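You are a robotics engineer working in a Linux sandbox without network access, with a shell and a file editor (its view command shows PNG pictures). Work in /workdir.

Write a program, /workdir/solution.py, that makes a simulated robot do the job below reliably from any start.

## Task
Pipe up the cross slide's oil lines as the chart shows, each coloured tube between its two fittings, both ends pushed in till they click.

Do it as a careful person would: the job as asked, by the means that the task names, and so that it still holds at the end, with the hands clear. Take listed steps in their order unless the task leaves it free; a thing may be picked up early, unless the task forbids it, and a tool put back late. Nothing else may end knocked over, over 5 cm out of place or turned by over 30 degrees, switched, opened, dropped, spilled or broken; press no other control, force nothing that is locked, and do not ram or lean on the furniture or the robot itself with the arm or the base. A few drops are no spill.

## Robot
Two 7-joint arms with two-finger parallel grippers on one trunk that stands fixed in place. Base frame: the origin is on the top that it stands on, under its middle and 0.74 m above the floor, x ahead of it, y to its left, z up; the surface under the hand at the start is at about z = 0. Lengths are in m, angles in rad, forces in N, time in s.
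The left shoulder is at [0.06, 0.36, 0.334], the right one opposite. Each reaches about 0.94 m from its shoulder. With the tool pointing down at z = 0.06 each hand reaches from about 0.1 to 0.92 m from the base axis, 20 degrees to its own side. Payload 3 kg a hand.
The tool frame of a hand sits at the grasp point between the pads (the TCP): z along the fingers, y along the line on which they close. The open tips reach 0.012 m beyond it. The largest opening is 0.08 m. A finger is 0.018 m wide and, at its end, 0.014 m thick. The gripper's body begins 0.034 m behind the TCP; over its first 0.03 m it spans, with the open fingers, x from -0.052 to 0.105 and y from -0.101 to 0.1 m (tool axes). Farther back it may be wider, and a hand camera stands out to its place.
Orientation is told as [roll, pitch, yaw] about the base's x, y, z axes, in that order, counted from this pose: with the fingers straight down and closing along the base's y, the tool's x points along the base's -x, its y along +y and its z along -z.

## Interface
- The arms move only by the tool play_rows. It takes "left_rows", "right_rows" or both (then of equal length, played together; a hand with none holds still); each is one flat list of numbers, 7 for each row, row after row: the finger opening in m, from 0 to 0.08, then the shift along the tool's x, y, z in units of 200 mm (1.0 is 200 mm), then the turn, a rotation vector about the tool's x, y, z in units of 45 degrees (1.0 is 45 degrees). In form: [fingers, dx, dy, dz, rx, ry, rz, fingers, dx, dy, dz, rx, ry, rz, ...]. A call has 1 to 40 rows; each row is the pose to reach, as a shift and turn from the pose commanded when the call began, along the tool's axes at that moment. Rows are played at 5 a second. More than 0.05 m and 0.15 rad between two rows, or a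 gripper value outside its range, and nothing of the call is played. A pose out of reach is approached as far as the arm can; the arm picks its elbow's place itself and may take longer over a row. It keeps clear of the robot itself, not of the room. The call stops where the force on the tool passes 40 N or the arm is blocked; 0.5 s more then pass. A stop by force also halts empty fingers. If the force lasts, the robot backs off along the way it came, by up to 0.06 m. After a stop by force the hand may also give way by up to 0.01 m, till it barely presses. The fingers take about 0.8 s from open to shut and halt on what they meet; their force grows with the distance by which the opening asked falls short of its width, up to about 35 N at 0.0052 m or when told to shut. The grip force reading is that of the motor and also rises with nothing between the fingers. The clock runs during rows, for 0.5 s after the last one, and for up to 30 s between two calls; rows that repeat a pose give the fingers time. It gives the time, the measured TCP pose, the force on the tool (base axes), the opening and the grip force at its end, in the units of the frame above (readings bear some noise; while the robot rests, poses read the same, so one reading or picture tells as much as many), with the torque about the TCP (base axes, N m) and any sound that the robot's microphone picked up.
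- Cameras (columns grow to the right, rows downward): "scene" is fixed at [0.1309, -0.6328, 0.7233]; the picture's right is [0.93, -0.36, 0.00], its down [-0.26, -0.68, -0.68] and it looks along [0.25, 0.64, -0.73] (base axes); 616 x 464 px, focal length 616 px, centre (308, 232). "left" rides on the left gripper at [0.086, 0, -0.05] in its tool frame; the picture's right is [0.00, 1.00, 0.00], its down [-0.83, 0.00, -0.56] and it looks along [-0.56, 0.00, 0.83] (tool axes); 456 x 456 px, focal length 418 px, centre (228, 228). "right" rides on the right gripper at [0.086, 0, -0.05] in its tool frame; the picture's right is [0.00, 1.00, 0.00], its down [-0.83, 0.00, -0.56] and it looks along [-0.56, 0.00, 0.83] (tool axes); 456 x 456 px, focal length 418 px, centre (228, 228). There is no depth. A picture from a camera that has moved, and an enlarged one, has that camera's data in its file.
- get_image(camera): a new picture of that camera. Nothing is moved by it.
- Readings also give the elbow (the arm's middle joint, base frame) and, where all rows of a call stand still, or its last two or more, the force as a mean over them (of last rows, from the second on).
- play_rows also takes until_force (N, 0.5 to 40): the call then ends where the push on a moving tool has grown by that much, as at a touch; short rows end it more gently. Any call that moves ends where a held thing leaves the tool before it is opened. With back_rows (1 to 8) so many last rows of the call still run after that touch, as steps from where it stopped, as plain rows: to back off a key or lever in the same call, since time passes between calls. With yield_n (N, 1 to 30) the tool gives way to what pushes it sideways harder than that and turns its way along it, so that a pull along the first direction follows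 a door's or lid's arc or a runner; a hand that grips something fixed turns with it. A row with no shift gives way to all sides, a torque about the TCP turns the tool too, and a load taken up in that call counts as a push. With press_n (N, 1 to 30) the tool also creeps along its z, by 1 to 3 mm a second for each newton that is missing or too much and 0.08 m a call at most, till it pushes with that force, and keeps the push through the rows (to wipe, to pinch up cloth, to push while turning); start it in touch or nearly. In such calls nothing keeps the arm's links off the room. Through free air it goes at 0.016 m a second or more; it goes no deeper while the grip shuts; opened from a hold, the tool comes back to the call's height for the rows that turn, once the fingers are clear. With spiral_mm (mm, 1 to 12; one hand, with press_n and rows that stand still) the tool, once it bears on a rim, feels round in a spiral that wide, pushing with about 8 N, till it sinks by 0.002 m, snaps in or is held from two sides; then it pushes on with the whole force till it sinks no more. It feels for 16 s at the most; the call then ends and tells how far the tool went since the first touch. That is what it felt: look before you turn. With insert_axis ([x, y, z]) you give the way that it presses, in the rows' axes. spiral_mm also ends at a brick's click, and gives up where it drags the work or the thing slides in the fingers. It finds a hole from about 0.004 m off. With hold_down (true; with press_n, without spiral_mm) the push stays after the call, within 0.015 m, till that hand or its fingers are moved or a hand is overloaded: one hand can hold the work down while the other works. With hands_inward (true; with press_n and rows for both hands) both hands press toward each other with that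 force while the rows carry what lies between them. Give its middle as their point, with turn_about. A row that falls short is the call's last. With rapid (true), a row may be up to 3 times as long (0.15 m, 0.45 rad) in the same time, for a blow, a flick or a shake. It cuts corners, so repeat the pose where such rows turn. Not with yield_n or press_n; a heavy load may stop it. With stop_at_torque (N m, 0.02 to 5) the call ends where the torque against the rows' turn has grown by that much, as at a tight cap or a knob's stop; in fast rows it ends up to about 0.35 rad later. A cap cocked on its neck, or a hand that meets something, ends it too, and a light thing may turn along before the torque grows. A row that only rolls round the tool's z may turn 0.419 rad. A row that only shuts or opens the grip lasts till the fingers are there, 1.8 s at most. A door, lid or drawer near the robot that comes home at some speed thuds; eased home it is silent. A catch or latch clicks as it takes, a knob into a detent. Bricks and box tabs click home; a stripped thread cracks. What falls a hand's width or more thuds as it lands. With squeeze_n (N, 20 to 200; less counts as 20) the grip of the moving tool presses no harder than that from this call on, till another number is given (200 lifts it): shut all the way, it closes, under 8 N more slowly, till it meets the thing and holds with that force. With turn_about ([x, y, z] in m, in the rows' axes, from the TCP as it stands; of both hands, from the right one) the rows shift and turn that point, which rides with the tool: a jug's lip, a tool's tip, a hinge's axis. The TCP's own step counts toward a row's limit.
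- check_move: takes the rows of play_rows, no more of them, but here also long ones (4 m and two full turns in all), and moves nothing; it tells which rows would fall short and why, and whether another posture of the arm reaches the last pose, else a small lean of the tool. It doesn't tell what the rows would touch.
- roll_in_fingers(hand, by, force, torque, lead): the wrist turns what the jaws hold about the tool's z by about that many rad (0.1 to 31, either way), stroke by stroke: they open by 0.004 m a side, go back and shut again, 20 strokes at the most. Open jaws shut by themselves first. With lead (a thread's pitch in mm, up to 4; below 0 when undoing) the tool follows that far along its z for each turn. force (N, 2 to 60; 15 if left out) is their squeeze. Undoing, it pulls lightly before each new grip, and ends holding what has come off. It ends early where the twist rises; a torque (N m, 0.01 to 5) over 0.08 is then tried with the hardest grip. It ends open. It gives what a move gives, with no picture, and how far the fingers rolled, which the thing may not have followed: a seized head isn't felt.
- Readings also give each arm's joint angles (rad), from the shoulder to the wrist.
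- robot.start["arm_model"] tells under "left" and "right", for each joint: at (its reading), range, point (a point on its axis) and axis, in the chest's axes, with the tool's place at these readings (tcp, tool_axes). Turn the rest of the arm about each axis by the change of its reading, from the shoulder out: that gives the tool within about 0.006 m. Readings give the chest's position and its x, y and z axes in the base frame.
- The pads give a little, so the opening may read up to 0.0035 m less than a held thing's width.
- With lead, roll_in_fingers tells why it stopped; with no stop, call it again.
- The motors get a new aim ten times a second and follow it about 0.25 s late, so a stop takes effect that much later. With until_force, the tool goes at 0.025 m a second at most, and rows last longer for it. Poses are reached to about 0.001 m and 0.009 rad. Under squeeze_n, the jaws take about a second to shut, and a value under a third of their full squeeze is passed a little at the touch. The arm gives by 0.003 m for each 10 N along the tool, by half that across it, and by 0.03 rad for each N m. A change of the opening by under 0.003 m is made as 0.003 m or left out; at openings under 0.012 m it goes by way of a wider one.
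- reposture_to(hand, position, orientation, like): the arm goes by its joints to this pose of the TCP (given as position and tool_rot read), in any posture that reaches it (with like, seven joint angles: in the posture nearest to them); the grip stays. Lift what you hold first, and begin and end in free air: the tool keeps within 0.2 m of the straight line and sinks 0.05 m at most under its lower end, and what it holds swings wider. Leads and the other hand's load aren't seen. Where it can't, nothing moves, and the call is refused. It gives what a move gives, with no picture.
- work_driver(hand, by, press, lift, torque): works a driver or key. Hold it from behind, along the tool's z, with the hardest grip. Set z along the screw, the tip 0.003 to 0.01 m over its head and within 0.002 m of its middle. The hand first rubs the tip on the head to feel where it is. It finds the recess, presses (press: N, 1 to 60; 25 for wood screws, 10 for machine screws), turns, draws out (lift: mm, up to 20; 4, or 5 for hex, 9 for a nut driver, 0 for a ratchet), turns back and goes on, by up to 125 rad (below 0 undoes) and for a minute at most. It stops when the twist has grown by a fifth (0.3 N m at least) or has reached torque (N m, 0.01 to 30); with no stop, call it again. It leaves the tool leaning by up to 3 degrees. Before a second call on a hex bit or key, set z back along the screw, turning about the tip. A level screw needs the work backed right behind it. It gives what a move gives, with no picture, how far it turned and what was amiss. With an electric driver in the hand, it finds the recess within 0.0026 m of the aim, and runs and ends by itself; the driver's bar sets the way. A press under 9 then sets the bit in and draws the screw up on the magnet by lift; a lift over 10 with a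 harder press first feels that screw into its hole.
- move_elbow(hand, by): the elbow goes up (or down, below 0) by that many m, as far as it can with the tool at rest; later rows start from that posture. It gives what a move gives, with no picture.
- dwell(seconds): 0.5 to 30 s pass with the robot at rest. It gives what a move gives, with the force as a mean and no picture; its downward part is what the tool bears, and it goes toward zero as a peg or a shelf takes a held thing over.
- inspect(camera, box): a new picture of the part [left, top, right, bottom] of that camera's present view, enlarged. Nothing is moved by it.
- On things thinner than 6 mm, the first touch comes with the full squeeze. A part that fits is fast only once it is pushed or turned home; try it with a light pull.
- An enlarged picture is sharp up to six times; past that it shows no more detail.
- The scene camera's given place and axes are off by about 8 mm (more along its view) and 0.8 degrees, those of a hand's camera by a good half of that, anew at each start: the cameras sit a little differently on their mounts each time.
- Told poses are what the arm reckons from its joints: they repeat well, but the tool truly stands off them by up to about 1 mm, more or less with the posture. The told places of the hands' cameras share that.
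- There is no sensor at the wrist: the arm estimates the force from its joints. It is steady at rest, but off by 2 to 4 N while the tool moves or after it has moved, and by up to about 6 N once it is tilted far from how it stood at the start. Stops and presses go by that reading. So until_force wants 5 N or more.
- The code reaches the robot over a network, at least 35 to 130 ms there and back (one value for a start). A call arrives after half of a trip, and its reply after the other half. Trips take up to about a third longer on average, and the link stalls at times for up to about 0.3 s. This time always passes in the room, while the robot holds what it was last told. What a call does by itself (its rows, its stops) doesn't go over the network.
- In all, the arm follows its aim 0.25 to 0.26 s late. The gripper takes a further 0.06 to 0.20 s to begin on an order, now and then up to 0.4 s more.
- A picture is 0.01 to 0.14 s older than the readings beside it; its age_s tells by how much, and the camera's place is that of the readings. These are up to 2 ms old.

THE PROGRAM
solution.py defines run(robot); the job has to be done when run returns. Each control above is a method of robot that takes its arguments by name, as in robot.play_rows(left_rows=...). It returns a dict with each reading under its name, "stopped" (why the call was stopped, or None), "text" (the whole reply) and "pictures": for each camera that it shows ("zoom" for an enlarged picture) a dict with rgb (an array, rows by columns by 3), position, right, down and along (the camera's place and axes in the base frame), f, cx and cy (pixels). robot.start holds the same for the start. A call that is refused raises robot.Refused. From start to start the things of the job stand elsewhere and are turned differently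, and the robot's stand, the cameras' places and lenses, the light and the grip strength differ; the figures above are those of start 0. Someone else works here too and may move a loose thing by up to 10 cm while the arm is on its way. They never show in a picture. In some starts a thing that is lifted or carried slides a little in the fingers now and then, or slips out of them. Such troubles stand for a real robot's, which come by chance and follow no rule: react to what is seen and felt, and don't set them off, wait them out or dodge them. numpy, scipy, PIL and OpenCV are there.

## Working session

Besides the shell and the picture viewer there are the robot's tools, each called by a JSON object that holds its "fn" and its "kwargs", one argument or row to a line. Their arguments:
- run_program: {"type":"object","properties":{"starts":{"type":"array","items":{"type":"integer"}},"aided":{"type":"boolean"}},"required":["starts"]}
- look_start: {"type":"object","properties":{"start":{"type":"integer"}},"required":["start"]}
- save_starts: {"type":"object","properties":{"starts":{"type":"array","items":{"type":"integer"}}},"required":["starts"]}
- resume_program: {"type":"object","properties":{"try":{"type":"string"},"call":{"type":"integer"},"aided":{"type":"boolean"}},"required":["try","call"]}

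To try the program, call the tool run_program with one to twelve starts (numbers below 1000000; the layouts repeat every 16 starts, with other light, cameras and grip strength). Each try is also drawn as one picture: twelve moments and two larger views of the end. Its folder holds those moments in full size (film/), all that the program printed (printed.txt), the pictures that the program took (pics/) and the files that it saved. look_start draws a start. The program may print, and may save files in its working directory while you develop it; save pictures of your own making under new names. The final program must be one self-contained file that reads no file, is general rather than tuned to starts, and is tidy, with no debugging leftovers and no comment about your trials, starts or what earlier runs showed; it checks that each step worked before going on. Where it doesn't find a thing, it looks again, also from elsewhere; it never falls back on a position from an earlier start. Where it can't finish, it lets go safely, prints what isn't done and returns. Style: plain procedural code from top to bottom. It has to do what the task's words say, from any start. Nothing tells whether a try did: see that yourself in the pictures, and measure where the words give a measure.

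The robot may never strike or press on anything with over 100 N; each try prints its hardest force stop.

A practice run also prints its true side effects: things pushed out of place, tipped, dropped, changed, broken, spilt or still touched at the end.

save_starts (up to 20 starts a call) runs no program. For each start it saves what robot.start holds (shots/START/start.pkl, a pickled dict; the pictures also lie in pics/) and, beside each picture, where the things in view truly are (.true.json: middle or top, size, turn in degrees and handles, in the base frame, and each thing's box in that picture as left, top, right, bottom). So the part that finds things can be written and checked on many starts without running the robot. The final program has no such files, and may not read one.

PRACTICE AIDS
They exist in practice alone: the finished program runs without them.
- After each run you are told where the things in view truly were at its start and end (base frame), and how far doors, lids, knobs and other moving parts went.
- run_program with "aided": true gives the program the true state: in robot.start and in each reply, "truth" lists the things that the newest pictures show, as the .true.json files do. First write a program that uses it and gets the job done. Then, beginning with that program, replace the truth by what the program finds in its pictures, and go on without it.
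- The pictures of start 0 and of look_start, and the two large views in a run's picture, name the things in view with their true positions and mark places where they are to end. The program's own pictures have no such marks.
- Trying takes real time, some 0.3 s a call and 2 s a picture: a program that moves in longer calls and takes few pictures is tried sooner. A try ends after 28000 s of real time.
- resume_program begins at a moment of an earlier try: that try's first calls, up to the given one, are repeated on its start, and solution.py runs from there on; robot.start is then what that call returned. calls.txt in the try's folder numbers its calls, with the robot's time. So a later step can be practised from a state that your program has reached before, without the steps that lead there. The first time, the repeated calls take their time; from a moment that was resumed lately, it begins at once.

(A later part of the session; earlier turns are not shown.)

```bash
cd /workdir; ls; ls dev runs; wc -l dev/*.py; cat dev/src.py
```

```text
dev
pics
runs
shots
solution.py
start0
dev:
data.py
e1.py
e2.py
e3.py
e4.py
geo.py
kin.py
ld.py
lg.sh
lib0.py
m.png
mont.py
o0.png
o1.png
part2.py
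part3.py
s2.py
scenes0.png
scenes1.png
scenes2.png
scenes3.png
src.py
t1.py
t2.py
t3.py
t4.py
t5.py
t6.py
t7.py

runs:
002_start5
003_start5
004_start5
005_start5
006_start5
007_start5
008_start5
009_start5
010_start5
011_start5
012_start0
012_start1
012_start2
012_start3
012_start4
012_start5
012_start6
012_start7
013_start10
013_start11
013_start12
013_start13
013_start14
013_start15
013_start8
013_start9
014_start16
014_start24
015_start8
016_start1
017_start1
   23 dev/data.py
   20 dev/e1.py
   17 dev/e2.py
   53 dev/e3.py
   15 dev/e4.py
   18 dev/geo.py
   40 dev/kin.py
   15 dev/ld.py
   61 dev/lib0.py
   17 dev/mont.py
  137 dev/part2.py
  215 dev/part3.py
  391 dev/s2.py
  253 dev/src.py
   20 dev/t1.py
   41 dev/t2.py
   66 dev/t3.py
   22 dev/t4.py
   58 dev/t5.py
   11 dev/t6.py
   27 dev/t7.py
 1520 total
"""Pipe up the cross slide's oil lines as the chart shows."""
from types import SimpleNamespace

import cv2
import numpy as np
from scipy import ndimage
from scipy.optimize import least_squares, linear_sum_assignment
from scipy.spatial.transform import Rotation
import pickle, time  #DBG
def log(*a):  #DBG
    with open('log.txt', 'a') as f:  #DBG
        print(f'[{cell.calls} {cell.reply.get("t", 0):.0f}]', *[np.round(x, 4).tolist() if isinstance(x, (np.ndarray, float, np.floating)) else x for x in a], file=f)  #DBG
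def keep(tag, **data):  #DBG
    with open('data.pkl', 'ab') as f:  #DBG
        pickle.dump(dict(data, tag=tag, call=cell.calls), f)  #DBG

HANDS = ('left', 'right')
SIDE = {'left': 1, 'right': -1}
OTHER = {'left': 'right', 'right': 'left'}

# The hand: its camera in the tool frame, and the tilt at which that looks straight down.
FINGERS_DOWN = np.diag([-1.0, 1.0, -1.0])
CAMERA_PLACE = np.array([0.086, 0.0, -0.05])
CAMERA_AHEAD = np.array([-0.5634, 0.0, 0.8262])
PLUMB = np.arcsin(0.5634)

# The tops of the fittings, from the foot of the manifold's middle.
FITTINGS = {
    'OUT': (0.108, 0.135, 0.040),
    'GIB': (0.112, 0.029, 0.048), 'NUT': (0.112, -0.055, 0.048), 'STOP': (0.112, -0.139, 0.048),
    'WAY': (0.175, -0.013, 0.048), 'SCREW': (0.175, -0.097, 0.048),
    'IN': (0.0, 0.10, 0.034), '1': (0.0, 0.06, 0.034), '2': (0.0, 0.02, 0.034),
    '3': (0.0, -0.02, 0.034), '4': (0.0, -0.06, 0.034), '5': (0.0, -0.10, 0.034),
}

cell = SimpleNamespace()


# ---------------------------------------------------------------- moving
# A pose is [x, y, z, yaw, tilt, roll]. The tilt is about the line on which the fingers close;
# the roll, which is meant to stay at zero, takes that line out of the level.

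def axes_of(pose):
    return Rotation.from_euler('ZXY', pose[[3, 5, 4]]).as_matrix() @ FINGERS_DOWN


def pose_at(point, yaw=0.0, tilt=0.0, offset=(0, 0, 0)):
    """The pose that brings the place `offset` of the tool frame to `point`."""
    pose = np.array([*point, yaw, tilt, 0.0])
    pose[:3] -= axes_of(pose) @ offset
    return pose


def raised(pose, by):
    return pose + [0, 0, by, 0, 0, 0]


def wrap(angle, about=0.0):
    return about + (angle - about + np.pi) % (2 * np.pi) - np.pi


def note(reply):
    """Take the readings of a reply over."""
    cell.reply = reply
    for hand in HANDS:
        turn = Rotation.from_euler('xyz', reply[hand + '_tool_rot'])
        yaw, roll, tilt = turn.as_euler('ZXY')
        cell.pose[hand] = np.array([*reply[hand + '_position'], wrap(yaw, cell.pose[hand][3]), tilt, roll])
    if 'heard: pop' in reply.get('text', ''):
        cell.popped = True


def rows_for(hand, poses):
    here, axes = cell.pose[hand], axes_of(cell.pose[hand])
    rows = []
    for pose in poses:
        turn = Rotation.from_matrix(axes.T @ axes_of(pose)).as_rotvec()
        rows += [cell.opening[hand], *((pose[:3] - here[:3]) @ axes / 0.2), *(turn / (np.pi / 4))]
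    return {hand + '_rows': [float(value) for value in rows]}


def path_through(poses, speed):
    """Steps along a chain of poses that start and end gently."""
    poses = np.array(poses)
    legs = np.diff(poses, axis=0)
    steps = np.maximum(np.linalg.norm(legs[:, :3], axis=1) / (speed / 5), np.linalg.norm(legs[:, 3:], axis=1) / 0.13)
    marks = np.r_[0, np.cumsum(steps + 1e-6)]
    count = int(np.ceil(marks[-1])) + 2
    pace = np.minimum(np.minimum(np.arange(1, count + 1), np.arange(count, 0, -1)), 3)
    done = np.cumsum(pace) / pace.sum() * marks[-1]
    return list(np.transpose([np.interp(done, marks, column) for column in poses.T]))


def move(hand, *poses, speed=0.22, **stops):
    """Move a hand through the poses; tell whether it arrived."""
    path = path_through([cell.pose[hand], *poses], speed)
    for first in range(0, len(path), 40):
        note(cell.robot.play_rows(**rows_for(hand, path[first:first + 40]), **stops))
        cell.calls += 1  #DBG
        if cell.reply['stopped']:
            break
    miss = cell.pose[hand] - poses[-1]
    log(hand, 'to', poses[-1][:5], 'miss', np.round(miss * 1000).astype(int).tolist(), 'q', np.round(cell.reply[hand + '_joint angles'], 2), 'F', np.round(cell.reply[hand + '_ft_force'], 1), 'w', cell.reply[hand + '_gripper_width'], (cell.reply['stopped'] or '')[:90], [l for l in cell.reply['text'].split('\n') if not l.startswith(('left_', 'right_', 'chest', 't:', 'truth', 'stopped')) and 'joints allow' not in l] or '')  #DBG
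    return not cell.reply['stopped'] and np.linalg.norm(miss[:3]) < 0.008 and np.abs(miss[3:]).max() < 0.06


def set_fingers(hand, opening):
    """Open or shut the fingers; give the width that they end at."""
    cell.opening[hand] = opening
    note(cell.robot.play_rows(**{hand + '_rows': [opening, 0, 0, 0, 0, 0, 0] * 3}))
    cell.calls += 1  #DBG
    log(hand, 'fingers', opening, width(hand), cell.reply[hand + '_gripper_force'], cell.reply[hand + '_ft_force'])  #DBG
    return width(hand)


def width(hand):
    return cell.reply[hand + '_gripper_width']


def park(hand):
    here = cell.pose[hand]
    return move(hand, raised(here, max(0.36 - here[2], 0.0)), pose_at((0.40, 0.58 * SIDE[hand], 0.38), 0, PLUMB))


# ---------------------------------------------------------------- pictures

def view_pose(target, distance, yaw=0.0, tilt=PLUMB):
    return pose_at(target, yaw, tilt, CAMERA_PLACE + distance * CAMERA_AHEAD)


def remounted(picture, error):
    axes = picture['axes']
    return dict(picture, eye=picture['eye'] + axes @ error[:3], axes=axes @ Rotation.from_rotvec(error[3:]).as_matrix())


def shoot(hand, box=None):
    """A picture from a hand's camera, or an enlarged part of it, with the camera's true place."""
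    if box is None:
        raw = cell.robot.get_image(camera=hand)['pictures'][hand]
    else:
        raw = cell.robot.inspect(camera=hand, box=box)['pictures']['zoom']
    cell.calls += 1  #DBG
    picture = dict(rgb=np.asarray(raw['rgb'], np.float32), eye=np.array(raw['position']), f=raw['f'], hand=hand,
                   axes=np.c_[raw['right'], raw['down'], raw['along']], middle=np.array([raw['cx'], raw['cy']]))
    return remounted(picture, cell.mount[hand])


def project(picture, points):
    seen = (points - picture['eye']) @ picture['axes']
    return picture['middle'] + picture['f'] * seen[..., :2] / seen[..., 2:]


def on_level(picture, pixels, z):
    """Where the rays through these pixels meet the height z."""
    rays = np.c_[(pixels - picture['middle']) / picture['f'], np.ones(len(pixels))] @ picture['axes'].T
    return picture['eye'] + rays * (z - picture['eye'][2]) / rays[:, 2:]


def colours_at(picture, points):
    pixels = (project(picture, points) - 0.5).astype(np.float32)
    return cv2.remap(picture['rgb'], pixels, None, cv2.INTER_LINEAR, borderMode=cv2.BORDER_REPLICATE)


def level_grid(centre, half, step, z):
    span = np.arange(-half, half + step / 2, step)
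    return np.stack(np.broadcast_arrays(centre[0] + span[:, None], centre[1] + span, z), -1)


def ramp(value, zero, one):
    return np.clip((value - zero) / (one - zero), 0, 1).astype(np.float32)


# ---------------------------------------------------------------- the rig

def placed(points, rig):
    """Points of the rig in the base frame; rig is [x, y, z, yaw]."""
    return Rotation.from_rotvec([0, 0, rig[3]]).apply(points) + rig[:3]


def bores_in(picture):
    """The pixels at the middles of holes in brass."""
    rgb = cv2.GaussianBlur(picture['rgb'], (0, 0), 0.6)
    rgb *= np.median(rgb.mean(2)) / np.median(rgb.reshape(-1, 3), 0)
    yellow = rgb[..., :2].min(2) - rgb[..., 2]
    brass = (yellow > 0.25 * (rgb[..., 0] + 10)) & (yellow > 18) & (rgb[..., 1] > 0.55 * rgb[..., 0])
    holes, count = ndimage.label(ndimage.binary_fill_holes(brass) & ~brass)
    sizes = np.bincount(holes.ravel())
    labels = [label for label in range(1, count + 1) if 10 <= sizes[label] <= 900]
    return np.reshape(ndimage.center_of_mass(holes, holes, labels), (-1, 2))[:, ::-1] + 0.5


def match_rig(picture, bores, yaws):
    """The place of the rig that explains most of the bores, and pairs of fitting and pixel."""
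    model = np.array(list(FITTINGS.values()))
    spots = np.array([on_level(picture, bores, z)[:, :2] for z in model[:, 2]])
    best = (0.0, None, [])
    for yaw in yaws:
        origins = spots - placed(model, [0, 0, 0, yaw])[:, None, :2]
        for origin in origins.reshape(-1, 2):
            gaps = np.linalg.norm(origins - origin, axis=2)
            score = ramp(gaps.min(1), 0.01, 0).sum()
            if score > best[0]:
                pairs = [(model[i], bores[gaps[i].argmin()]) for i in np.flatnonzero(gaps.min(1) < 0.007)]
                best = (score, np.array([*origin, 0, yaw]), pairs)
    return best[1:]


def find_rig():
    """Find the rig, and from its bores how each camera truly sits on its hand."""
    rig = None
    for hand, x, y in (('left', 0.38, 0.08), ('right', 0.38, -0.12), ('left', 0.46, 0.28), ('right', 0.28, 0.0)):
        move(hand, view_pose((x, y, 0), 0.50))
        picture = shoot(hand)
        guess, pairs = match_rig(picture, bores_in(picture), np.radians(np.arange(-30, 31, 2)))
        park(hand)
        if len(pairs) >= 7:
            rig = guess
            break
    if rig is None:
        return False
    views = []
    for hand in HANDS:
        for distance, yaw, tilt in ((0.38, 0.0, PLUMB), (0.36, 0.9, 0.45), (0.27, 0.0, 0.1), (0.36, -0.9, 0.45)):
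            move(hand, view_pose(placed((0.07, 0, 0.04), rig), distance, yaw * SIDE[hand], tilt))
            picture = shoot(hand)
            guess, pairs = match_rig(picture, bores_in(picture), rig[3] + np.radians([-2, -1, 0, 1, 2]))
            if len(pairs) >= 4 and np.linalg.norm(guess[:2] - rig[:2]) < 0.03:
                views.append((picture, *map(np.array, zip(*pairs))))
        park(hand)

    def misfit(unknown):
        errors = dict(zip(HANDS, unknown[4:].reshape(2, 6)))
        gaps = [project(remounted(picture, errors[picture['hand']]), placed(tops, unknown[:4])) - pixels
                for picture, tops, pixels in views]
        return np.r_[np.concatenate(gaps).ravel(), unknown[2] / 0.0002, unknown[4:] / np.tile([0.004] * 3 + [0.008] * 3, 2)]

    if any(sum(view[0]['hand'] == hand for view in views) < 2 for hand in HANDS):
        return False
    fit = least_squares(misfit, np.r_[rig, np.zeros(12)], loss='soft_l1', x_scale=0.001)
    cell.rig, cell.mount = fit.x[:4], dict(zip(HANDS, fit.x[4:].reshape(2, 6)))
    log('rig', cell.rig, 'mount', np.round(fit.x[4:] * 1000, 1), [len(v[1]) for v in views], 'rms', float(np.sqrt(np.mean(fit.fun[:-13] ** 2))))  #DBG
    keep('rig', rig=cell.rig, mount=cell.mount, views=[(dict(v[0], rgb=v[0]['rgb'].astype(np.uint8)), *v[1:]) for v in views])  #DBG
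    return True


def begin(robot):
    cell.robot = robot
    cell.calls = 0  #DBG
    cell.pose = {hand: np.zeros(6) for hand in HANDS}
    cell.opening = {hand: 0.08 for hand in HANDS}
    cell.mount = {hand: np.zeros(6) for hand in HANDS}
    cell.popped = False
    note(robot.start)
```

```bash
cd /workdir; cat dev/part2.py dev/part3.py dev/e3.py
```

```text
# ---------------------------------------------------------------- room for the hand

# The hand as boxes in its tool frame: x from and to, half of y, z from and to.
HAND_BOXES = (
    (-0.009, 0.009, 0.027, -0.015, 0.010), (-0.010, 0.010, 0.040, -0.036, -0.015),
    (-0.021, 0.021, 0.102, -0.065, -0.036), (-0.031, 0.031, 0.102, -0.125, -0.065),
    (-0.052, -0.020, 0.020, -0.083, -0.048), (0.075, 0.109, 0.013, -0.084, -0.051),
    (0.030, 0.088, 0.008, -0.100, -0.072), (-0.050, 0.050, 0.050, -0.200, -0.113),
    (-0.090, 0.090, 0.090, -0.260, -0.180),
)
HAND_POINTS = np.concatenate([
    np.stack(np.meshgrid(*(np.linspace(a, b, int((b - a) / 0.01) + 2) for a, b in ((x0, x1), (-y, y), (z0, z1)))), -1).reshape(-1, 3)
    for x0, x1, y, z0, z1 in HAND_BOXES])

# Upright solids: middle x and y, half sizes in x and y, a radius round that, and the top.
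RIG_SOLIDS = (
    (-0.007, 0.0, 0.019, 0.122, 0.0, 0.026), (0.0, 0.0, 0.012, 0.146, 0.0, 0.008),
    (0.145, -0.055, 0.058, 0.118, 0.0, 0.042), (0.155, -0.180, 0.012, 0.012, 0.0, 0.033),
    (0.136, 0.134, 0.054, 0.034, 0.0, 0.032), (0.156, 0.135, 0.0, 0.0, 0.030, 0.094),
    (0.156, 0.135, 0.0, 0.0, 0.013, 0.123),
)
ROBOT_SOLIDS = ((0.0, 0.0, 0.0, 0.0, 0.06, 0.6), (0.06, 0.36, 0.0, 0.0, 0.075, 0.4), (0.06, -0.36, 0.0, 0.0, 0.075, 0.4))
CHART_LEAN = np.radians(35)


def solid_distance(points, solids):
    nearest = np.full(len(points), np.inf)
    for x, y, half_x, half_y, radius, top in solids:
        beyond = np.abs(points[:, :2] - (x, y)) - (half_x, half_y)
        sideways = np.linalg.norm(np.maximum(beyond, 0), axis=1) + np.minimum(beyond.max(1), 0) - radius
        nearest = np.minimum(nearest, np.maximum(sideways, points[:, 2] - top))
    return nearest


def in_rig_frame(points):
    return Rotation.from_rotvec([0, 0, -cell.rig[3]]).apply(points - cell.rig[:3])


def clearance(points, but=None):
    """How far the points stay from the rig, its plugs, the chart and the robot's stand."""
    local = in_rig_frame(points)
    fittings = [(x, y, 0, 0, 0.009, z + 0.03 * (name in cell.seated)) for name, (x, y, z) in FITTINGS.items() if name != but]
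    to_chart = (0.205 - local[:, 0]) * np.cos(CHART_LEAN) + local[:, 2] * np.sin(CHART_LEAN)
    to_chart = np.maximum.reduce([to_chart, local[:, 2] - 0.27, np.abs(local[:, 1] + 0.04) - 0.28])
    return min(solid_distance(local, [*RIG_SOLIDS, *fittings]).min(), solid_distance(points, ROBOT_SOLIDS).min(), to_chart.min())


def hand_clearance(pose, but=None):
    return clearance(HAND_POINTS @ axes_of(pose).T + pose[:3], but)


def reachable(hand, *poses):
    path = path_through([cell.pose[hand], *poses], 1.0)
    path = path[::len(path) // 20 + 1] + [poses[-1]]
    cell.calls += 1  #DBG
    return 'fall short' not in cell.robot.check_move(**rows_for(hand, path))['text']


def wrist_yaw(hand, point, yaw):
    """Of the yaws that differ by whole turns, the one in the range of the wrist."""
    return wrap(yaw, np.arctan2(point[1] - 0.36 * SIDE[hand], point[0] - 0.06) + np.pi / 4)


# ---------------------------------------------------------------- finding plugs
# A plug is a steel stem, a coloured hexagon and a brass cone. Its point is the middle of the
# hexagon, its yaw that of a hand whose camera stands over the stem.

COLOURS = ('red', 'yellow', 'green', 'white', 'orange', 'black')
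HUES = {'red': (-20, 11), 'orange': (14, 33), 'yellow': (37, 62), 'green': (95, 165), 'brass': (30, 62)}
AXIS_HEIGHT = 0.006


def ahead(yaw):
    return np.array([-np.cos(yaw), -np.sin(yaw), 0.0])


def tints(rgb, grey):
    """How much each pixel looks like each material, next to the grey of the bench."""
    rgb = (rgb / grey).astype(np.float32)
    hue, saturation, value = cv2.split(cv2.cvtColor(rgb, cv2.COLOR_RGB2HSV))
    hue = (hue + 60) % 360 - 60
    light, chroma = rgb.mean(2), saturation * value
    vivid, plain = ramp(saturation, 0.15, 0.5) * ramp(chroma, 0.1, 0.5), ramp(saturation, 0.45, 0.25)
    maps = {name: vivid * ramp(hue, low - 3, low + 1) * ramp(hue, high + 3, high - 1) for name, (low, high) in HUES.items()}
    maps['white'] = plain * ramp(light, 1.1, 1.8)
    maps['black'] = ramp(chroma, 0.45, 0.2) * -2.2 * np.log(np.clip(light, 0.45, 1.6))
    maps['steel'] = plain * ramp(light, 0.9, 1.8)
    return maps


def plug_score(maps, colour, yaw, step):
    """At each pixel, how well both flanks of the hexagon, the cone and the stem stand out."""
    grid = level_grid((0, 0), round(0.026 / step) * step, step, 0.0) * 1000
    along, side, soft = grid @ ahead(yaw), grid @ ahead(yaw + np.pi / 2), 500 * step

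    def contrast(material, middle, half, radius, inner_part, outer_part):
        outside = np.maximum(np.abs(along - middle) - half, np.abs(side) - radius)
        inner = ramp(outside, soft, -soft)
        outer = (ramp(outside, 3 + soft, 3 - soft) - inner) * outer_part
        inner = inner * inner_part
        return np.clip(cv2.filter2D(maps[material], -1, inner / inner.sum() - outer / outer.sum()), 0, 1)

    flanks = [contrast(colour, 0, 11, 6.7, ramp(sign * side, 2.5, 3.5), ramp(sign * side, 2.5, 3.5)) for sign in (1, -1)]
    free = ramp(np.abs(along), 11, 12)
    cone = contrast('brass', -15, 4, 7.75 + along / 4, 1, free * (ramp(np.abs(side), 2, 3) if colour == 'yellow' else 1))
    stem = contrast('steel', 15.7, 4.7, 2.5, 1, free)
    return (flanks[0] * flanks[1] * np.minimum(*flanks) * cone * stem) ** 0.2


def plugs_in(picture, colours, centre, half, step, z, yaws):
    """The plugs of these colours that lie at the height z round a place, the best first."""
    grid = level_grid(centre, half, step, z)
    rgb, pixels = colours_at(picture, grid), project(picture, grid)
    shown = ((pixels > 0) & (pixels < picture['rgb'].shape[0])).all(-1)
    if not shown.any():
        return []
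    rgb[~shown] = grey = np.median(rgb[shown], 0)
    maps = tints(rgb, grey)
    things = np.max([maps[name] for name in COLOURS], 0)
    plugs = []
    for colour in colours:
        scores = np.array([plug_score(maps, colour, yaw, step) for yaw in yaws])
        best = scores.max(0) * ndimage.minimum_filter(shown, int(0.024 / step), mode='nearest')
        for i, j in np.argwhere((best == ndimage.maximum_filter(best, int(0.025 / step))) & (best > 0.28)):
            point, yaw = grid[i, j], yaws[scores[:, i, j].argmax()]
            along, side = (grid - point) @ ahead(yaw), (grid - point) @ ahead(yaw + np.pi / 2)
            beside = (np.abs(along - 0.002) < 0.02) & (np.abs(np.abs(side) - 0.019) < 0.01)
            plugs.append(SimpleNamespace(colour=colour, point=point, yaw=yaw, score=float(best[i, j]), clutter=float(things[beside].mean())))
    return sorted(plugs, key=lambda plug: -plug.score)


def in_plain_view(picture, point):
    """Whether no part of the rig stands at this point or before it."""
    sight = (picture['eye'] - point) / (picture['eye'][2] - point[2])
    return clearance(point + np.arange(0, 0.13, 0.005)[:, None] * sight) > 0.002


def look_down(x, y, colours, z=AXIS_HEIGHT):
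    """The plugs of these colours that the nearer hand sees round a place."""
    hand = 'left' if y > 0 else 'right'
    if abs(y) < 0.2 and cell.busy in HANDS:
        hand = cell.busy
    bring(hand, view_pose((max(x, 0.2), y, 0), 0.45))
    picture = shoot(hand)
    plugs = plugs_in(picture, colours, picture['eye'], 0.24, 0.00125, z, np.radians(np.arange(0, 360, 12)))
    plugs = [plug for plug in plugs if in_plain_view(picture, plug.point)]
    keep('look', pic=dict(picture, rgb=picture['rgb'].astype(np.uint8)), plugs=plugs, colours=colours)  #DBG
    log('look', [(p.colour, np.round(p.point[:2], 3).tolist(), round(float(np.degrees(wrap(p.yaw)))), round(p.score, 2), round(p.clutter, 2)) for p in plugs])  #DBG
    return plugs


def bring(hand, *poses, **options):
    """Move a hand once the other is out of its way."""
    if cell.busy == OTHER[hand]:
        park(OTHER[hand])
    cell.busy = hand
    return move(hand, *poses, **options)


def survey(colours, z=AXIS_HEIGHT):
    """The two best plugs of each colour on the whole bench."""
    seen = [plug for x, y in ((0.34, 0.56), (0.34, 0.28), (0.22, 0.03), (0.34, -0.14), (0.34, -0.42)) for plug in look_down(x, y, colours, z)]
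    found = {colour: [] for colour in colours}
    for plug in sorted(seen, key=lambda plug: -plug.score):
        same = found[plug.colour]
        if len(same) < 2 and all(np.linalg.norm(plug.point - other.point) > 0.015 for other in same):
            same.append(plug)
    return found


def enlarged(hand, point, half):
    """A picture of what lies within `half` of a point."""
    pose, axes = cell.pose[hand], axes_of(cell.pose[hand])
    seen = (point - pose[:3]) @ axes - CAMERA_PLACE
    depth = seen @ CAMERA_AHEAD
    size = int(np.clip(418 * half / depth, 38, 228))
    middle = 228 + 418 * np.array([seen[1], seen @ np.cross(CAMERA_AHEAD, [0, 1, 0])]) / depth
    column, row = np.clip(middle, size, 456 - size).astype(int).tolist()
    return shoot(hand, [column - size, row - size, column + size, row + size])


def study(hand, plug, yaw):
    """A plug's exact place from right above it, or None if it isn't there."""
    for height in (0.24, 0.30, 0.36, 0.42):
        view = view_pose(plug.point, height, yaw)
        if hand_clearance(view) > 0.02 and reachable(hand, view):
            break
    bring(hand, view)
    picture = enlarged(hand, plug.point, 0.05)
    yaws = plug.yaw + np.radians(np.arange(-20, 21, 2))
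    plugs = plugs_in(picture, [plug.colour], plug.point, 0.045, 0.0005, plug.point[2], yaws)
    plugs = [near for near in plugs if np.linalg.norm(near.point - plug.point) < 0.015]
    keep('study', pic=dict(picture, rgb=picture['rgb'].astype(np.uint8)), plugs=plugs, plug=plug)  #DBG
    log('study', height, [(p.colour, np.round(p.point[:2], 4).tolist(), round(float(np.degrees(wrap(p.yaw)))), round(p.score, 2), round(p.clutter, 2)) for p in plugs], [(t['centre'], (t['yaw'] + 90)) for t in cell.reply.get('truth', []) if t['name'] == plug.colour + ' tube end'])  #DBG
    return plugs[0] if plugs else None


# ---------------------------------------------------------------- picking and laying down

# The ways to take a plug: how far before the hexagon's middle, the tilt, whether with the camera
# on the tube's side, and a cost. Only the first leaves the other hand room to take the plug over.
GRASPS = (
    (0.0125, 0.0, False, 0.0), (0.0, 0.0, False, 1.0), (-0.003, 0.25, False, 1.1), (-0.003, 0.5, False, 1.2),
    (0.0, 0.0, True, 1.6), (-0.003, 0.7, False, 1.5), (-0.003, 0.45, True, 1.9), (-0.032, 0.5, False, 2.0), (-0.032, 0.75, False, 2.1),
)
PICK_OPENING = 0.026
TUBE_REACH = 0.27


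def grasp_pose(hand, plug, grasp):
    forward, tilt, flipped, _ = grasp
    point = plug.point + forward * ahead(plug.yaw)
    point[2] += 0.0114 * np.cos(tilt) + 0.009 * np.sin(tilt) - AXIS_HEIGHT + (0.002 if forward > -0.02 else 0.0005)
    return pose_at(point, wrist_yaw(hand, point, plug.yaw + np.pi * flipped), tilt)


def choose_grasp(plugs, giver):
    """The cheapest plug, hand and grasp for which there is room and reach; `giver` is liked best."""
    options = []
    for plug in plugs:
        for hand in HANDS:
            far = np.linalg.norm(plug.point[:2] - (0.06, 0.36 * SIDE[hand]))
            for grasp in GRASPS:
                failed = sum(np.linalg.norm(plug.point - point) < 0.02 and grasp == tried for point, tried in cell.failures)
                cost = grasp[3] + 0.9 * (hand != giver and grasp is GRASPS[0]) + 3 * plug.clutter - plug.score + failed + 4 * max(far - 0.6, 0)
                options.append((cost, plug, hand, grasp))
    for _, plug, hand, grasp in sorted(options, key=lambda option: option[0]):
        pose = grasp_pose(hand, plug, grasp)
        if hand_clearance(pose) > 0.002 and reachable(hand, raised(pose, 0.06), pose):
            log('grasp', hand, grasp, pose, hand_clearance(pose))  #DBG
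            return plug, hand, grasp
    return None


def holding(hand, thinnest=0.010):
    return thinnest < width(hand) < 0.0150


def let_go(hand, rise=0.12):
    set_fingers(hand, PICK_OPENING)
    move(hand, raised(cell.pose[hand], rise), speed=0.15)
    cell.opening[hand] = 0.08


def pick(hand, plug, grasp):
    """Take a plug and lift it a little; tell whether it is in the fingers."""
    plug = study(hand, plug, grasp_pose(hand, plug, grasp)[3])
    if plug is None:
        return False
    pose = grasp_pose(hand, plug, grasp)
    cell.opening[hand] = PICK_OPENING
    if move(hand, raised(pose, max(0.14 - pose[2], 0.06))) and move(hand, raised(pose, 0.02), speed=0.15):
        move(hand, pose, speed=0.03, until_force=9)
    if cell.pose[hand][2] - pose[2] < 0.005:
        set_fingers(hand, 0.0)
        thinnest = 0.010 if grasp[0] > -0.02 else 0.0015
        if holding(hand, thinnest):
            move(hand, raised(pose, 0.06), speed=0.1)
            if holding(hand, thinnest):
                return True
    let_go(hand)
    return False


def staging_spot(fitting):
    """Where a loose end is laid: before the manifold, beside the post, within the tube's reach."""
    x, y = cell.rig[0], fitting_top(fitting)[1]
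    if x - 0.10 < 0.21:
        y = np.copysign(max(abs(y), 0.11), y)
    return np.array([x - 0.10, np.clip(y, -0.14, 0.14), AXIS_HEIGHT])


def fitting_top(name):
    return placed(FITTINGS[name], cell.rig)


def lay_out(hand, spot, towards):
    """Lift a held tube till it hangs, and lay its other end on a spot, pointing away from `towards`."""
    here = cell.pose[hand]
    clear = pose_at((max(here[0], 0.28), here[1], 0.30), here[3], here[4])
    line = np.r_[towards[:2] - spot[:2], 0] / np.linalg.norm(towards[:2] - spot[:2])
    yaw = np.arctan2(line[1], line[0])
    move(hand, raised(here, 0.06), clear, pose_at((*clear[:2], 0.52), here[3]), speed=0.15)
    move(hand, pose_at(spot - 0.04 * line + (0, 0, 0.51), yaw), speed=0.12)
    move(hand, pose_at(spot - 0.04 * line + (0, 0, 0.40), yaw), speed=0.08)
    snap_scene('hang')  #DBG
    move(hand, *(pose_at(spot + out * line + (0, 0, up), yaw) for out, up in ((-0.03, 0.36), (0.03, 0.31), (0.12, 0.22))), speed=0.08)
    snap_scene('laid')  #DBG


def put_down(hand, grasp, near):
    """Lay the held plug where a hand can take it upright; give that place."""
    forward, tilt, flipped, _ = grasp
    spots = [np.array([cell.rig[0] - back, y, AXIS_HEIGHT]) for back in (0.10, 0.13) for y in np.arange(-0.16, 0.17, 0.02)]
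    options = [(abs(np.linalg.norm(spot - near) - 0.08) + 0.05 * abs(yaw), spot, yaw) for spot in spots for yaw in (0, 0.6, -0.6)]
    for _, spot, yaw in sorted(options, key=lambda option: option[0]):
        plug = SimpleNamespace(point=spot, yaw=yaw)
        pose = raised(grasp_pose(hand, plug, (forward, 0.0, flipped, 0)), 0.002 + (0.021 - forward) * np.sin(tilt))
        if min(hand_clearance(pose), hand_clearance(grasp_pose(hand, plug, GRASPS[0]))) > 0.012 and reachable(hand, raised(pose, 0.12), pose):
            move(hand, raised(pose, 0.12), raised(pose, 0.025), speed=0.12)
            move(hand, pose, speed=0.03, until_force=7)
            break
    spot = cell.pose[hand][:3]
    let_go(hand)
    return spot


# ---------------------------------------------------------------- from hand to hand

GIVING_TILT = np.radians(-15)
FRONT_IN_GIVER = np.array([-0.0015, 0.0, 0.0066])
FRONT_IN_TAKER = np.array([0.0, 0.0, 0.022])


def meeting_place(giver, y):
    side = SIDE[giver]
    return np.array([cell.rig[0] + 0.02, side * min(side * y, 0.05 + (cell.rig[0] - 0.27)), 0.19])


def hand_over(giver, place, lean):
    """Pass the plug to the other hand, which takes it from behind; tell whether that holds it."""
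    taker, yaw = OTHER[giver], -0.7 * SIDE[giver]
    here = cell.pose[giver]
    move(giver, raised(here, max(0.13 - here[2], 0)), pose_at(place, yaw, GIVING_TILT, FRONT_IN_GIVER), speed=0.12)
    move(giver, pose_at(place, yaw, GIVING_TILT, FRONT_IN_GIVER))
    keep('inP', pic=dict(p := shoot(giver, [128, 200, 328, 400]), rgb=p['rgb'].astype(np.uint8)), pose=cell.pose[giver], colour=cell.colour)  #DBG
    if not holding(giver):
        return False

    def taking(gap, extra=0.0):
        return pose_at(place, yaw, GIVING_TILT + np.pi / 2 + extra, FRONT_IN_TAKER + (0, 0, gap))

    cell.opening[taker] = 0.03
    move(taker, raised(taking(0.16), 0.06), taking(0.08))
    move(taker, taking(0.02), speed=0.1)
    keep('fromQ', pic=dict(p := shoot(taker, [128, 200, 328, 400]), rgb=p['rgb'].astype(np.uint8)), pose=cell.pose[taker], colour=cell.colour)  #DBG
    move(taker, taking(0), speed=0.03, until_force=8)
    set_fingers(taker, 0.0)
    snap_scene('both')  #DBG
    if not holding(taker):
        cell.opening[taker] = 0.03
        move(taker, taking(0.1), speed=0.1)
        park(taker)
        return False
    set_fingers(giver, 0.03)
    move(giver, pose_at(place, yaw, GIVING_TILT, FRONT_IN_GIVER + (-0.03, 0, 0.05)), speed=0.1)
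    cell.opening[giver] = 0.08
    park(giver)
    cell.busy = taker
    return holding(taker)

def snap_scene(tag):
    cell.robot.get_image(camera='scene');cell.calls+=1;log('scene',tag)
def insert(hand,name,yaw=0.0,tilt=0.0):
    top=fitting_top(name);tip=FRONT_IN_TAKER+(0,0,0.010)
    at=lambda h:pose_at(top+(0,0,h),yaw,tilt,tip)
    here=cell.pose[hand]
    mid=pose_at(here[:3],yaw,0)
    move(hand,mid,at(0.10),speed=0.12)
    for h in (0.10,0.025,0.008):
        move(hand,at(h),speed=0.08)
        p=shoot(hand,[148,180,308,340]);keep('inQ',pic=dict(p,rgb=p['rgb'].astype(np.uint8)),pose=cell.pose[hand],axes=cell.axes[hand],colour=cell.colour,name=name,top=top,h=h)
    if not holding(hand): return False
    move(hand,at(-0.003),speed=0.01,until_force=6)
    r=cell.robot.play_rows(**{hand+'_rows':[0,0,0,0,0,0,0]*5},press_n=22,spiral_mm=4);note(r);cell.calls+=1
    log('spiral',[l for l in r['text'].split('\n') if not l.startswith(('left_','right_','chest','t:','truth'))],(cell.pose[hand]-at(0))*1000)
    ok='snap' in r['text']
    set_fingers(hand,0.024);move(hand,raised(cell.pose[hand],0.14),speed=0.1);cell.opening[hand]=0.08
    if ok: cell.seated[name]=cell.colour
    snap_scene('inserted')
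    return ok
def connect(colour,name,near,anchor):
    cell.colour=colour
    top=fitting_top(name)
    giver='left' if top[1]>0 else 'right'
    if abs(top[1])<0.15 and anchor is None: giver='left' if near[1]>0 else 'right'
    for attempt in range(4):
        plugs=look_down(*near[:2],[colour])[:2]
        ch=choose_grasp(plugs,giver)
        if ch is None: return False
        plug,hand,grasp=ch
        if not pick(hand,plug,grasp): cell.failures.append((plug.point,grasp));continue
        spot=staging_spot(name if anchor is None else anchor)
        if anchor is None: lay_out(hand,spot,top)
        if grasp is not GRASPS[0] or hand!=giver:
            near=put_down(hand,grasp,spot);continue
        if not hand_over(hand,meeting_place(hand,spot[1]),0): return False
        return insert(OTHER[hand],name)
def run(robot):
    begin(robot);cell.busy=None;cell.seated={};cell.failures=[]
    for h in HANDS: park(h)
    find_rig()
    found=survey(COLOURS)
    L={'yellow':('WAY','1'),'green':('GIB','2'),'white':('NUT','3'),'orange':('STOP','4'),'black':('SCREW','5')}
    for colour in sorted(L,key=lambda c:min(abs(p.point[1]-cell.rig[1]) for p in found[c])):
        a,b=L[colour];log('=====',colour)
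        ok=connect(colour,a,np.mean([p.point for p in found[colour]],0),None)
        print(colour,a,ok)
        if not ok: break
        ok=connect(colour,b,staging_spot(a),a)
        print(colour,b,ok)
        if not ok: break
    for h in HANDS: park(h)
```

```bash
cd /workdir; cat dev/e4.py dev/lg.sh dev/mont.py dev/ld.py dev/data.py dev/kin.py dev/geo.py; ls runs/016_start1 runs/016_start1/pics | head -120; ls runs/017_start1/pics; cat start0/pics/000_scene.true.json 2>/dev/null | head -50; ls start0/pics shots
```

```text
def run(robot):
    begin(robot);cell.opening['left']=0.0;h='left'
    tip=np.array([0,0,0.032]);p0=cell.pose[h].copy();top=p0[:3]+axes_of(p0)@tip-(0,0,0.008)
    def txt(r): return [l[:70] for l in r['text'].split('\n') if not l.startswith(('left_','right_','chest','t:','truth')) and 'allow' not in l]
    for deg in (-8,-12,-16,-20,-25,-30):
        t=np.radians(deg);at=lambda z:pose_at(top+(0,0,z),0,t,tip)
        move(h,at(0.008),speed=0.05);move(h,at(0.004),speed=0.05)
        move(h,at(-0.003),speed=0.01,until_force=6);z1=(cell.pose[h]-at(0))[2]
        d=axes_of(cell.pose[h]).T@[0,0,-1]
        r=robot.play_rows(left_rows=[0,0,0,0,0,0,0]*5,press_n=22,spiral_mm=4,insert_axis=d.tolist());note(r)
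        print(deg,round(z1*1000,1),txt(r),np.round((cell.pose[h]-at(0))*1000,1),np.round(r['left_ft_force'],1))
        shoot(h,[148,250,308,410])
        move(h,at(0.012),speed=0.03);print('  out',txt(cell.reply),width(h))
        shoot(h,[148,250,308,410])
#!/bin/bash
# compact log view
sed -E 's/ miss / m/; s/(\.[0-9]{3})[0-9]/\1/g; s/, /,/g' $1/log.txt | cut -c1-${2:-260}
import sys
from PIL import Image, ImageDraw
def mont(files,out,cols=3,rot=False,scale=1.0):
    ims=[Image.open(f).convert('RGB') for f in files]
    if rot: ims=[i.rotate(180) if 'scene' not in f and 'film' not in f else i for i,f in zip(ims,files)]
    if scale!=1: ims=[i.resize((int(i.width*scale),int(i.height*scale)),Image.LANCZOS) for i in ims]
    w=max(i.width for i in ims);h=max(i.height for i in ims)
    cols=min(cols,len(ims))
    W=Image.new('RGB',(w*cols,h*((len(ims)+cols-1)//cols)))
    for k,(i,f) in enumerate(zip(ims,files)):
        ImageDraw.Draw(i).text((3,3),f.split('/')[-1],fill=(255,255,0))
        W.paste(i,(w*(k%cols),h*(k//cols)))
    W.save(out)
if __name__=='__main__':
    import argparse
    a=argparse.ArgumentParser();a.add_argument('files',nargs='+');a.add_argument('-o',default='/workdir/dev/m.png');a.add_argument('-c',type=int,default=3);a.add_argument('-r',action='store_true');a.add_argument('-s',type=float,default=1)
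    a=a.parse_args();mont(a.files,a.o,a.c,a.r,a.s)
import pickle,glob,sys,numpy as np,cv2
sys.path.insert(0,'/workdir/dev')
def load(d):
    out=[]
    with open(d+'/data.pkl','rb') as f:
        while True:
            try: out.append(pickle.load(f))
            except EOFError: return out
def fl(p): return dict(p,rgb=p['rgb'].astype(np.float32))
def save(im,f='/workdir/dev/m.png'): cv2.imwrite(f,np.clip(im,0,255).astype(np.uint8)[...,::-1])
def tile(ims,cols):
    h=max(i.shape[0] for i in ims);w=max(i.shape[1] for i in ims)
    W=np.zeros((h*((len(ims)+cols-1)//cols),w*min(cols,len(ims)),3),np.uint8)
    for k,i in enumerate(ims): W[h*(k//cols):h*(k//cols)+i.shape[0],w*(k%cols):w*(k%cols)+i.shape[1]]=np.clip(i,0,255)
    return W
import pickle,glob,numpy as np,cv2
def logs(s):
    f=glob.glob(f'/workdir/runs/01[23]_start{s}/log.pkl')[0]
    return pickle.load(open(f,'rb'))
def ortho(pics,box=(0.10,0.62,-0.55,0.70),res=0.001,z=0.005):
    xs=np.arange(box[1],box[0],-res);ys=np.arange(box[3],box[2],-res)
    P=np.stack(np.broadcast_arrays(xs[:,None],ys[None,:],z),-1)
    out=np.zeros(P.shape,np.uint8);best=np.full(P.shape[:2],1e9)
    for c in pics:
        d=P-np.array(c['position']);w=d@np.array(c['along'])
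        u=c['cx']+c['f']*(d@np.array(c['right']))/w-.5;v=c['cy']+c['f']*(d@np.array(c['down']))/w-.5
        im=cv2.remap(c['rgb'],u.astype(np.float32),v.astype(np.float32),cv2.INTER_LINEAR)
        ok=(u>0)&(u<455)&(v>0)&(v<455)&~((v>350)&(abs(u-228)>140))
        sc=np.where(ok,abs(u-228),1e9);m=sc<best;out[m]=im[m];best[m]=sc[m]
    return out
if __name__=='__main__':
    for g in range(2):
        ims=[]
        for s in range(8*g,8*g+8):
            L=logs(s);im=ortho([e['pic'] for e in L if e['tag'] in('outer','inner','rig')],res=0.00135)
            cv2.putText(im,str(s),(5,25),0,1,(255,255,0),2);ims.append(im)
        W=np.vstack([np.hstack(ims[i:i+2]) for i in range(0,8,2)])
        cv2.imwrite(f'/workdir/dev/o{g}.png',W[...,::-1])
import numpy as np,pickle
from scipy.spatial.transform import Rotation as Rot
st=pickle.load(open('/workdir/shots/5/start.pkl','rb'))
AM=st['arm_model'];CH=np.array(st['chest position'])
Z=np.array([0,0,1.])
def rod(a,t):
    K=np.array([[0,-a[2],a[1]],[a[2],0,-a[0]],[-a[1],a[0],0]]);return np.eye(3)+np.sin(t)*K+(1-np.cos(t))*K@K
def fk(h,q):
    m=AM[h];R=np.eye(3);t=np.zeros(3);P=[];A=[]
    for i in range(7):
        a=np.array(m['axis'][i]);a=a/np.linalg.norm(a);p=np.array(m['point'][i])
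        P.append(R@p+t+CH);A.append(R@a)
        Ri=rod(a,q[i]-m['at'][i]);t=R@(p-Ri@p)+t;R=R@Ri
    return R@m['tcp']+t+CH,R@np.array(m['tool_axes']).T,np.array(P),np.array(A)
LO,HI=np.array(AM['left']['range']).T
def ik(h,p,R,q0,ref=None,it=60):
    q=np.array(q0,float);ref=np.array([0,0,0,2.2,0,1,0]) if ref is None else ref
    for _ in range(it):
        pp,RR,P,A=fk(h,q)
        e=np.r_[p-pp,0.3*Rot.from_matrix(R@RR.T).as_rotvec()]
        J=np.r_[np.cross(A,pp-P).T,0.3*A.T]
        Ji=J.T@np.linalg.inv(J@J.T+1e-5*np.eye(6))
        g=(ref-q)*np.array([1,.3,1,.1,.5,.1,.05])*0.2+0.02*(1/(q-LO+.05)**2-1/(HI-q+.05)**2).clip(-10,10)
        dq=Ji@e+(np.eye(7)-Ji@J)@g
        q=np.clip(q+dq*min(1,0.3/np.abs(dq).max()),LO,HI)
    return q,np.linalg.norm(e)
def tilt_R(a,t):
    a=np.array([np.cos(a),np.sin(a),0]);z=-np.cos(t)*Z+np.sin(t)*a;x=np.cos(t)*a+np.sin(t)*Z
    return np.c_[x,np.cross(z,x),z]
if __name__=='__main__':
    q=[0.33,0.31,0.24,2.72,0.26,0.92,0.13];print(fk('right',q)[:2])
    q0=np.array([.2,0,.2,2.3,0,1,0])
    for pos in ([0.30,0.04,0.2],[0.36,0.04,0.22]):
      for az in (90,110,130,150):
        for al in (15,30,45,60):
            a=np.radians(az)
            qp,ep=ik('left',np.array(pos),tilt_R(a,-np.radians(al)),q0)
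            qq,eq=ik('right',np.array(pos),tilt_R(a,np.radians(90-al)),q0)
            mg=lambda q:np.minimum(q-LO,HI-q).min()
            print(pos,az,al,'P',np.round(qp,2),round(ep,3),round(mg(qp),2),'Q',np.round(qq,2),round(eq,3),round(mg(qq),2))
import json,numpy as np,cv2
from PIL import Image
def load(f):
    d=json.load(open(f.replace('.png','.json')))
    for k in ('position','right','down','along'): d[k]=np.array(d[k])
    d['rgb']=np.array(Image.open(f).convert('RGB'))
    return d
def ray(c,u,v):
    d=c['along']+c['right']*(u-c['cx'])/c['f']+c['down']*(v-c['cy'])/c['f']
    return d/np.linalg.norm(d)
def proj(c,P):
    d=np.asarray(P)-c['position']; z=d@c['along']
    return np.stack([c['cx']+c['f']*(d@c['right'])/z,c['cy']+c['f']*(d@c['down'])/z],-1)
def tri(obs):
    A=np.zeros((3,3));b=np.zeros(3)
    for c,(u,v) in obs:
        d=ray(c,u,v);M=np.eye(3)-np.outer(d,d);A+=M;b+=M@c['position']
    return np.linalg.solve(A,b)
runs/016_start1:
calls.txt
data.pkl
film
film.png
log.txt
pics
printed.txt
solution.py

runs/016_start1/pics:
000_left.json
000_left.png
000_right.json
000_right.png
000_scene.json
000_scene.png
005_left.json
005_left.png
009_left.json
009_left.png
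012_left.json
012_left.png
014_left.json
014_left.png
017_left.json
017_left.png
021_right.json
021_right.png
023_right.json
023_right.png
026_right.json
026_right.png
028_right.json
028_right.png
032_left.json
032_left.png
035_left.json
035_left.png
038_left.json
038_left.png
041_left.json
041_left.png
045_right.json
045_right.png
048_right.json
048_right.png
052_zoom.json
052_zoom.png
064_scene.json
064_scene.png
066_scene.json
066_scene.png
069_zoom.json
069_zoom.png
073_zoom.json
073_zoom.png
076_scene.json
076_scene.png
083_zoom.json
083_zoom.png
086_zoom.json
086_zoom.png
088_zoom.json
088_zoom.png
094_scene.json
094_scene.png
096_left.json
096_left.png
101_zoom.json
101_zoom.png
104_left.json
104_left.png
108_zoom.json
108_zoom.png
110_left.json
110_left.png
116_zoom.json
116_zoom.png
123_left.json
123_left.png
096_zoom.json
096_zoom.png
098_zoom.json
098_zoom.png
104_zoom.json
104_zoom.png
106_zoom.json
106_zoom.png
112_zoom.json
112_zoom.png
114_zoom.json
114_zoom.png
120_zoom.json
120_zoom.png
122_zoom.json
122_zoom.png
128_zoom.json
128_zoom.png
130_zoom.json
130_zoom.png
136_zoom.json
136_zoom.png
138_zoom.json
138_zoom.png
shots:
0
1
10
11
12
13
14
15
2
3
4
5
6
7
8
9

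start0/pics:
000_left.json
000_left.png
000_right.json
000_right.png
000_scene.json
000_scene.png
```

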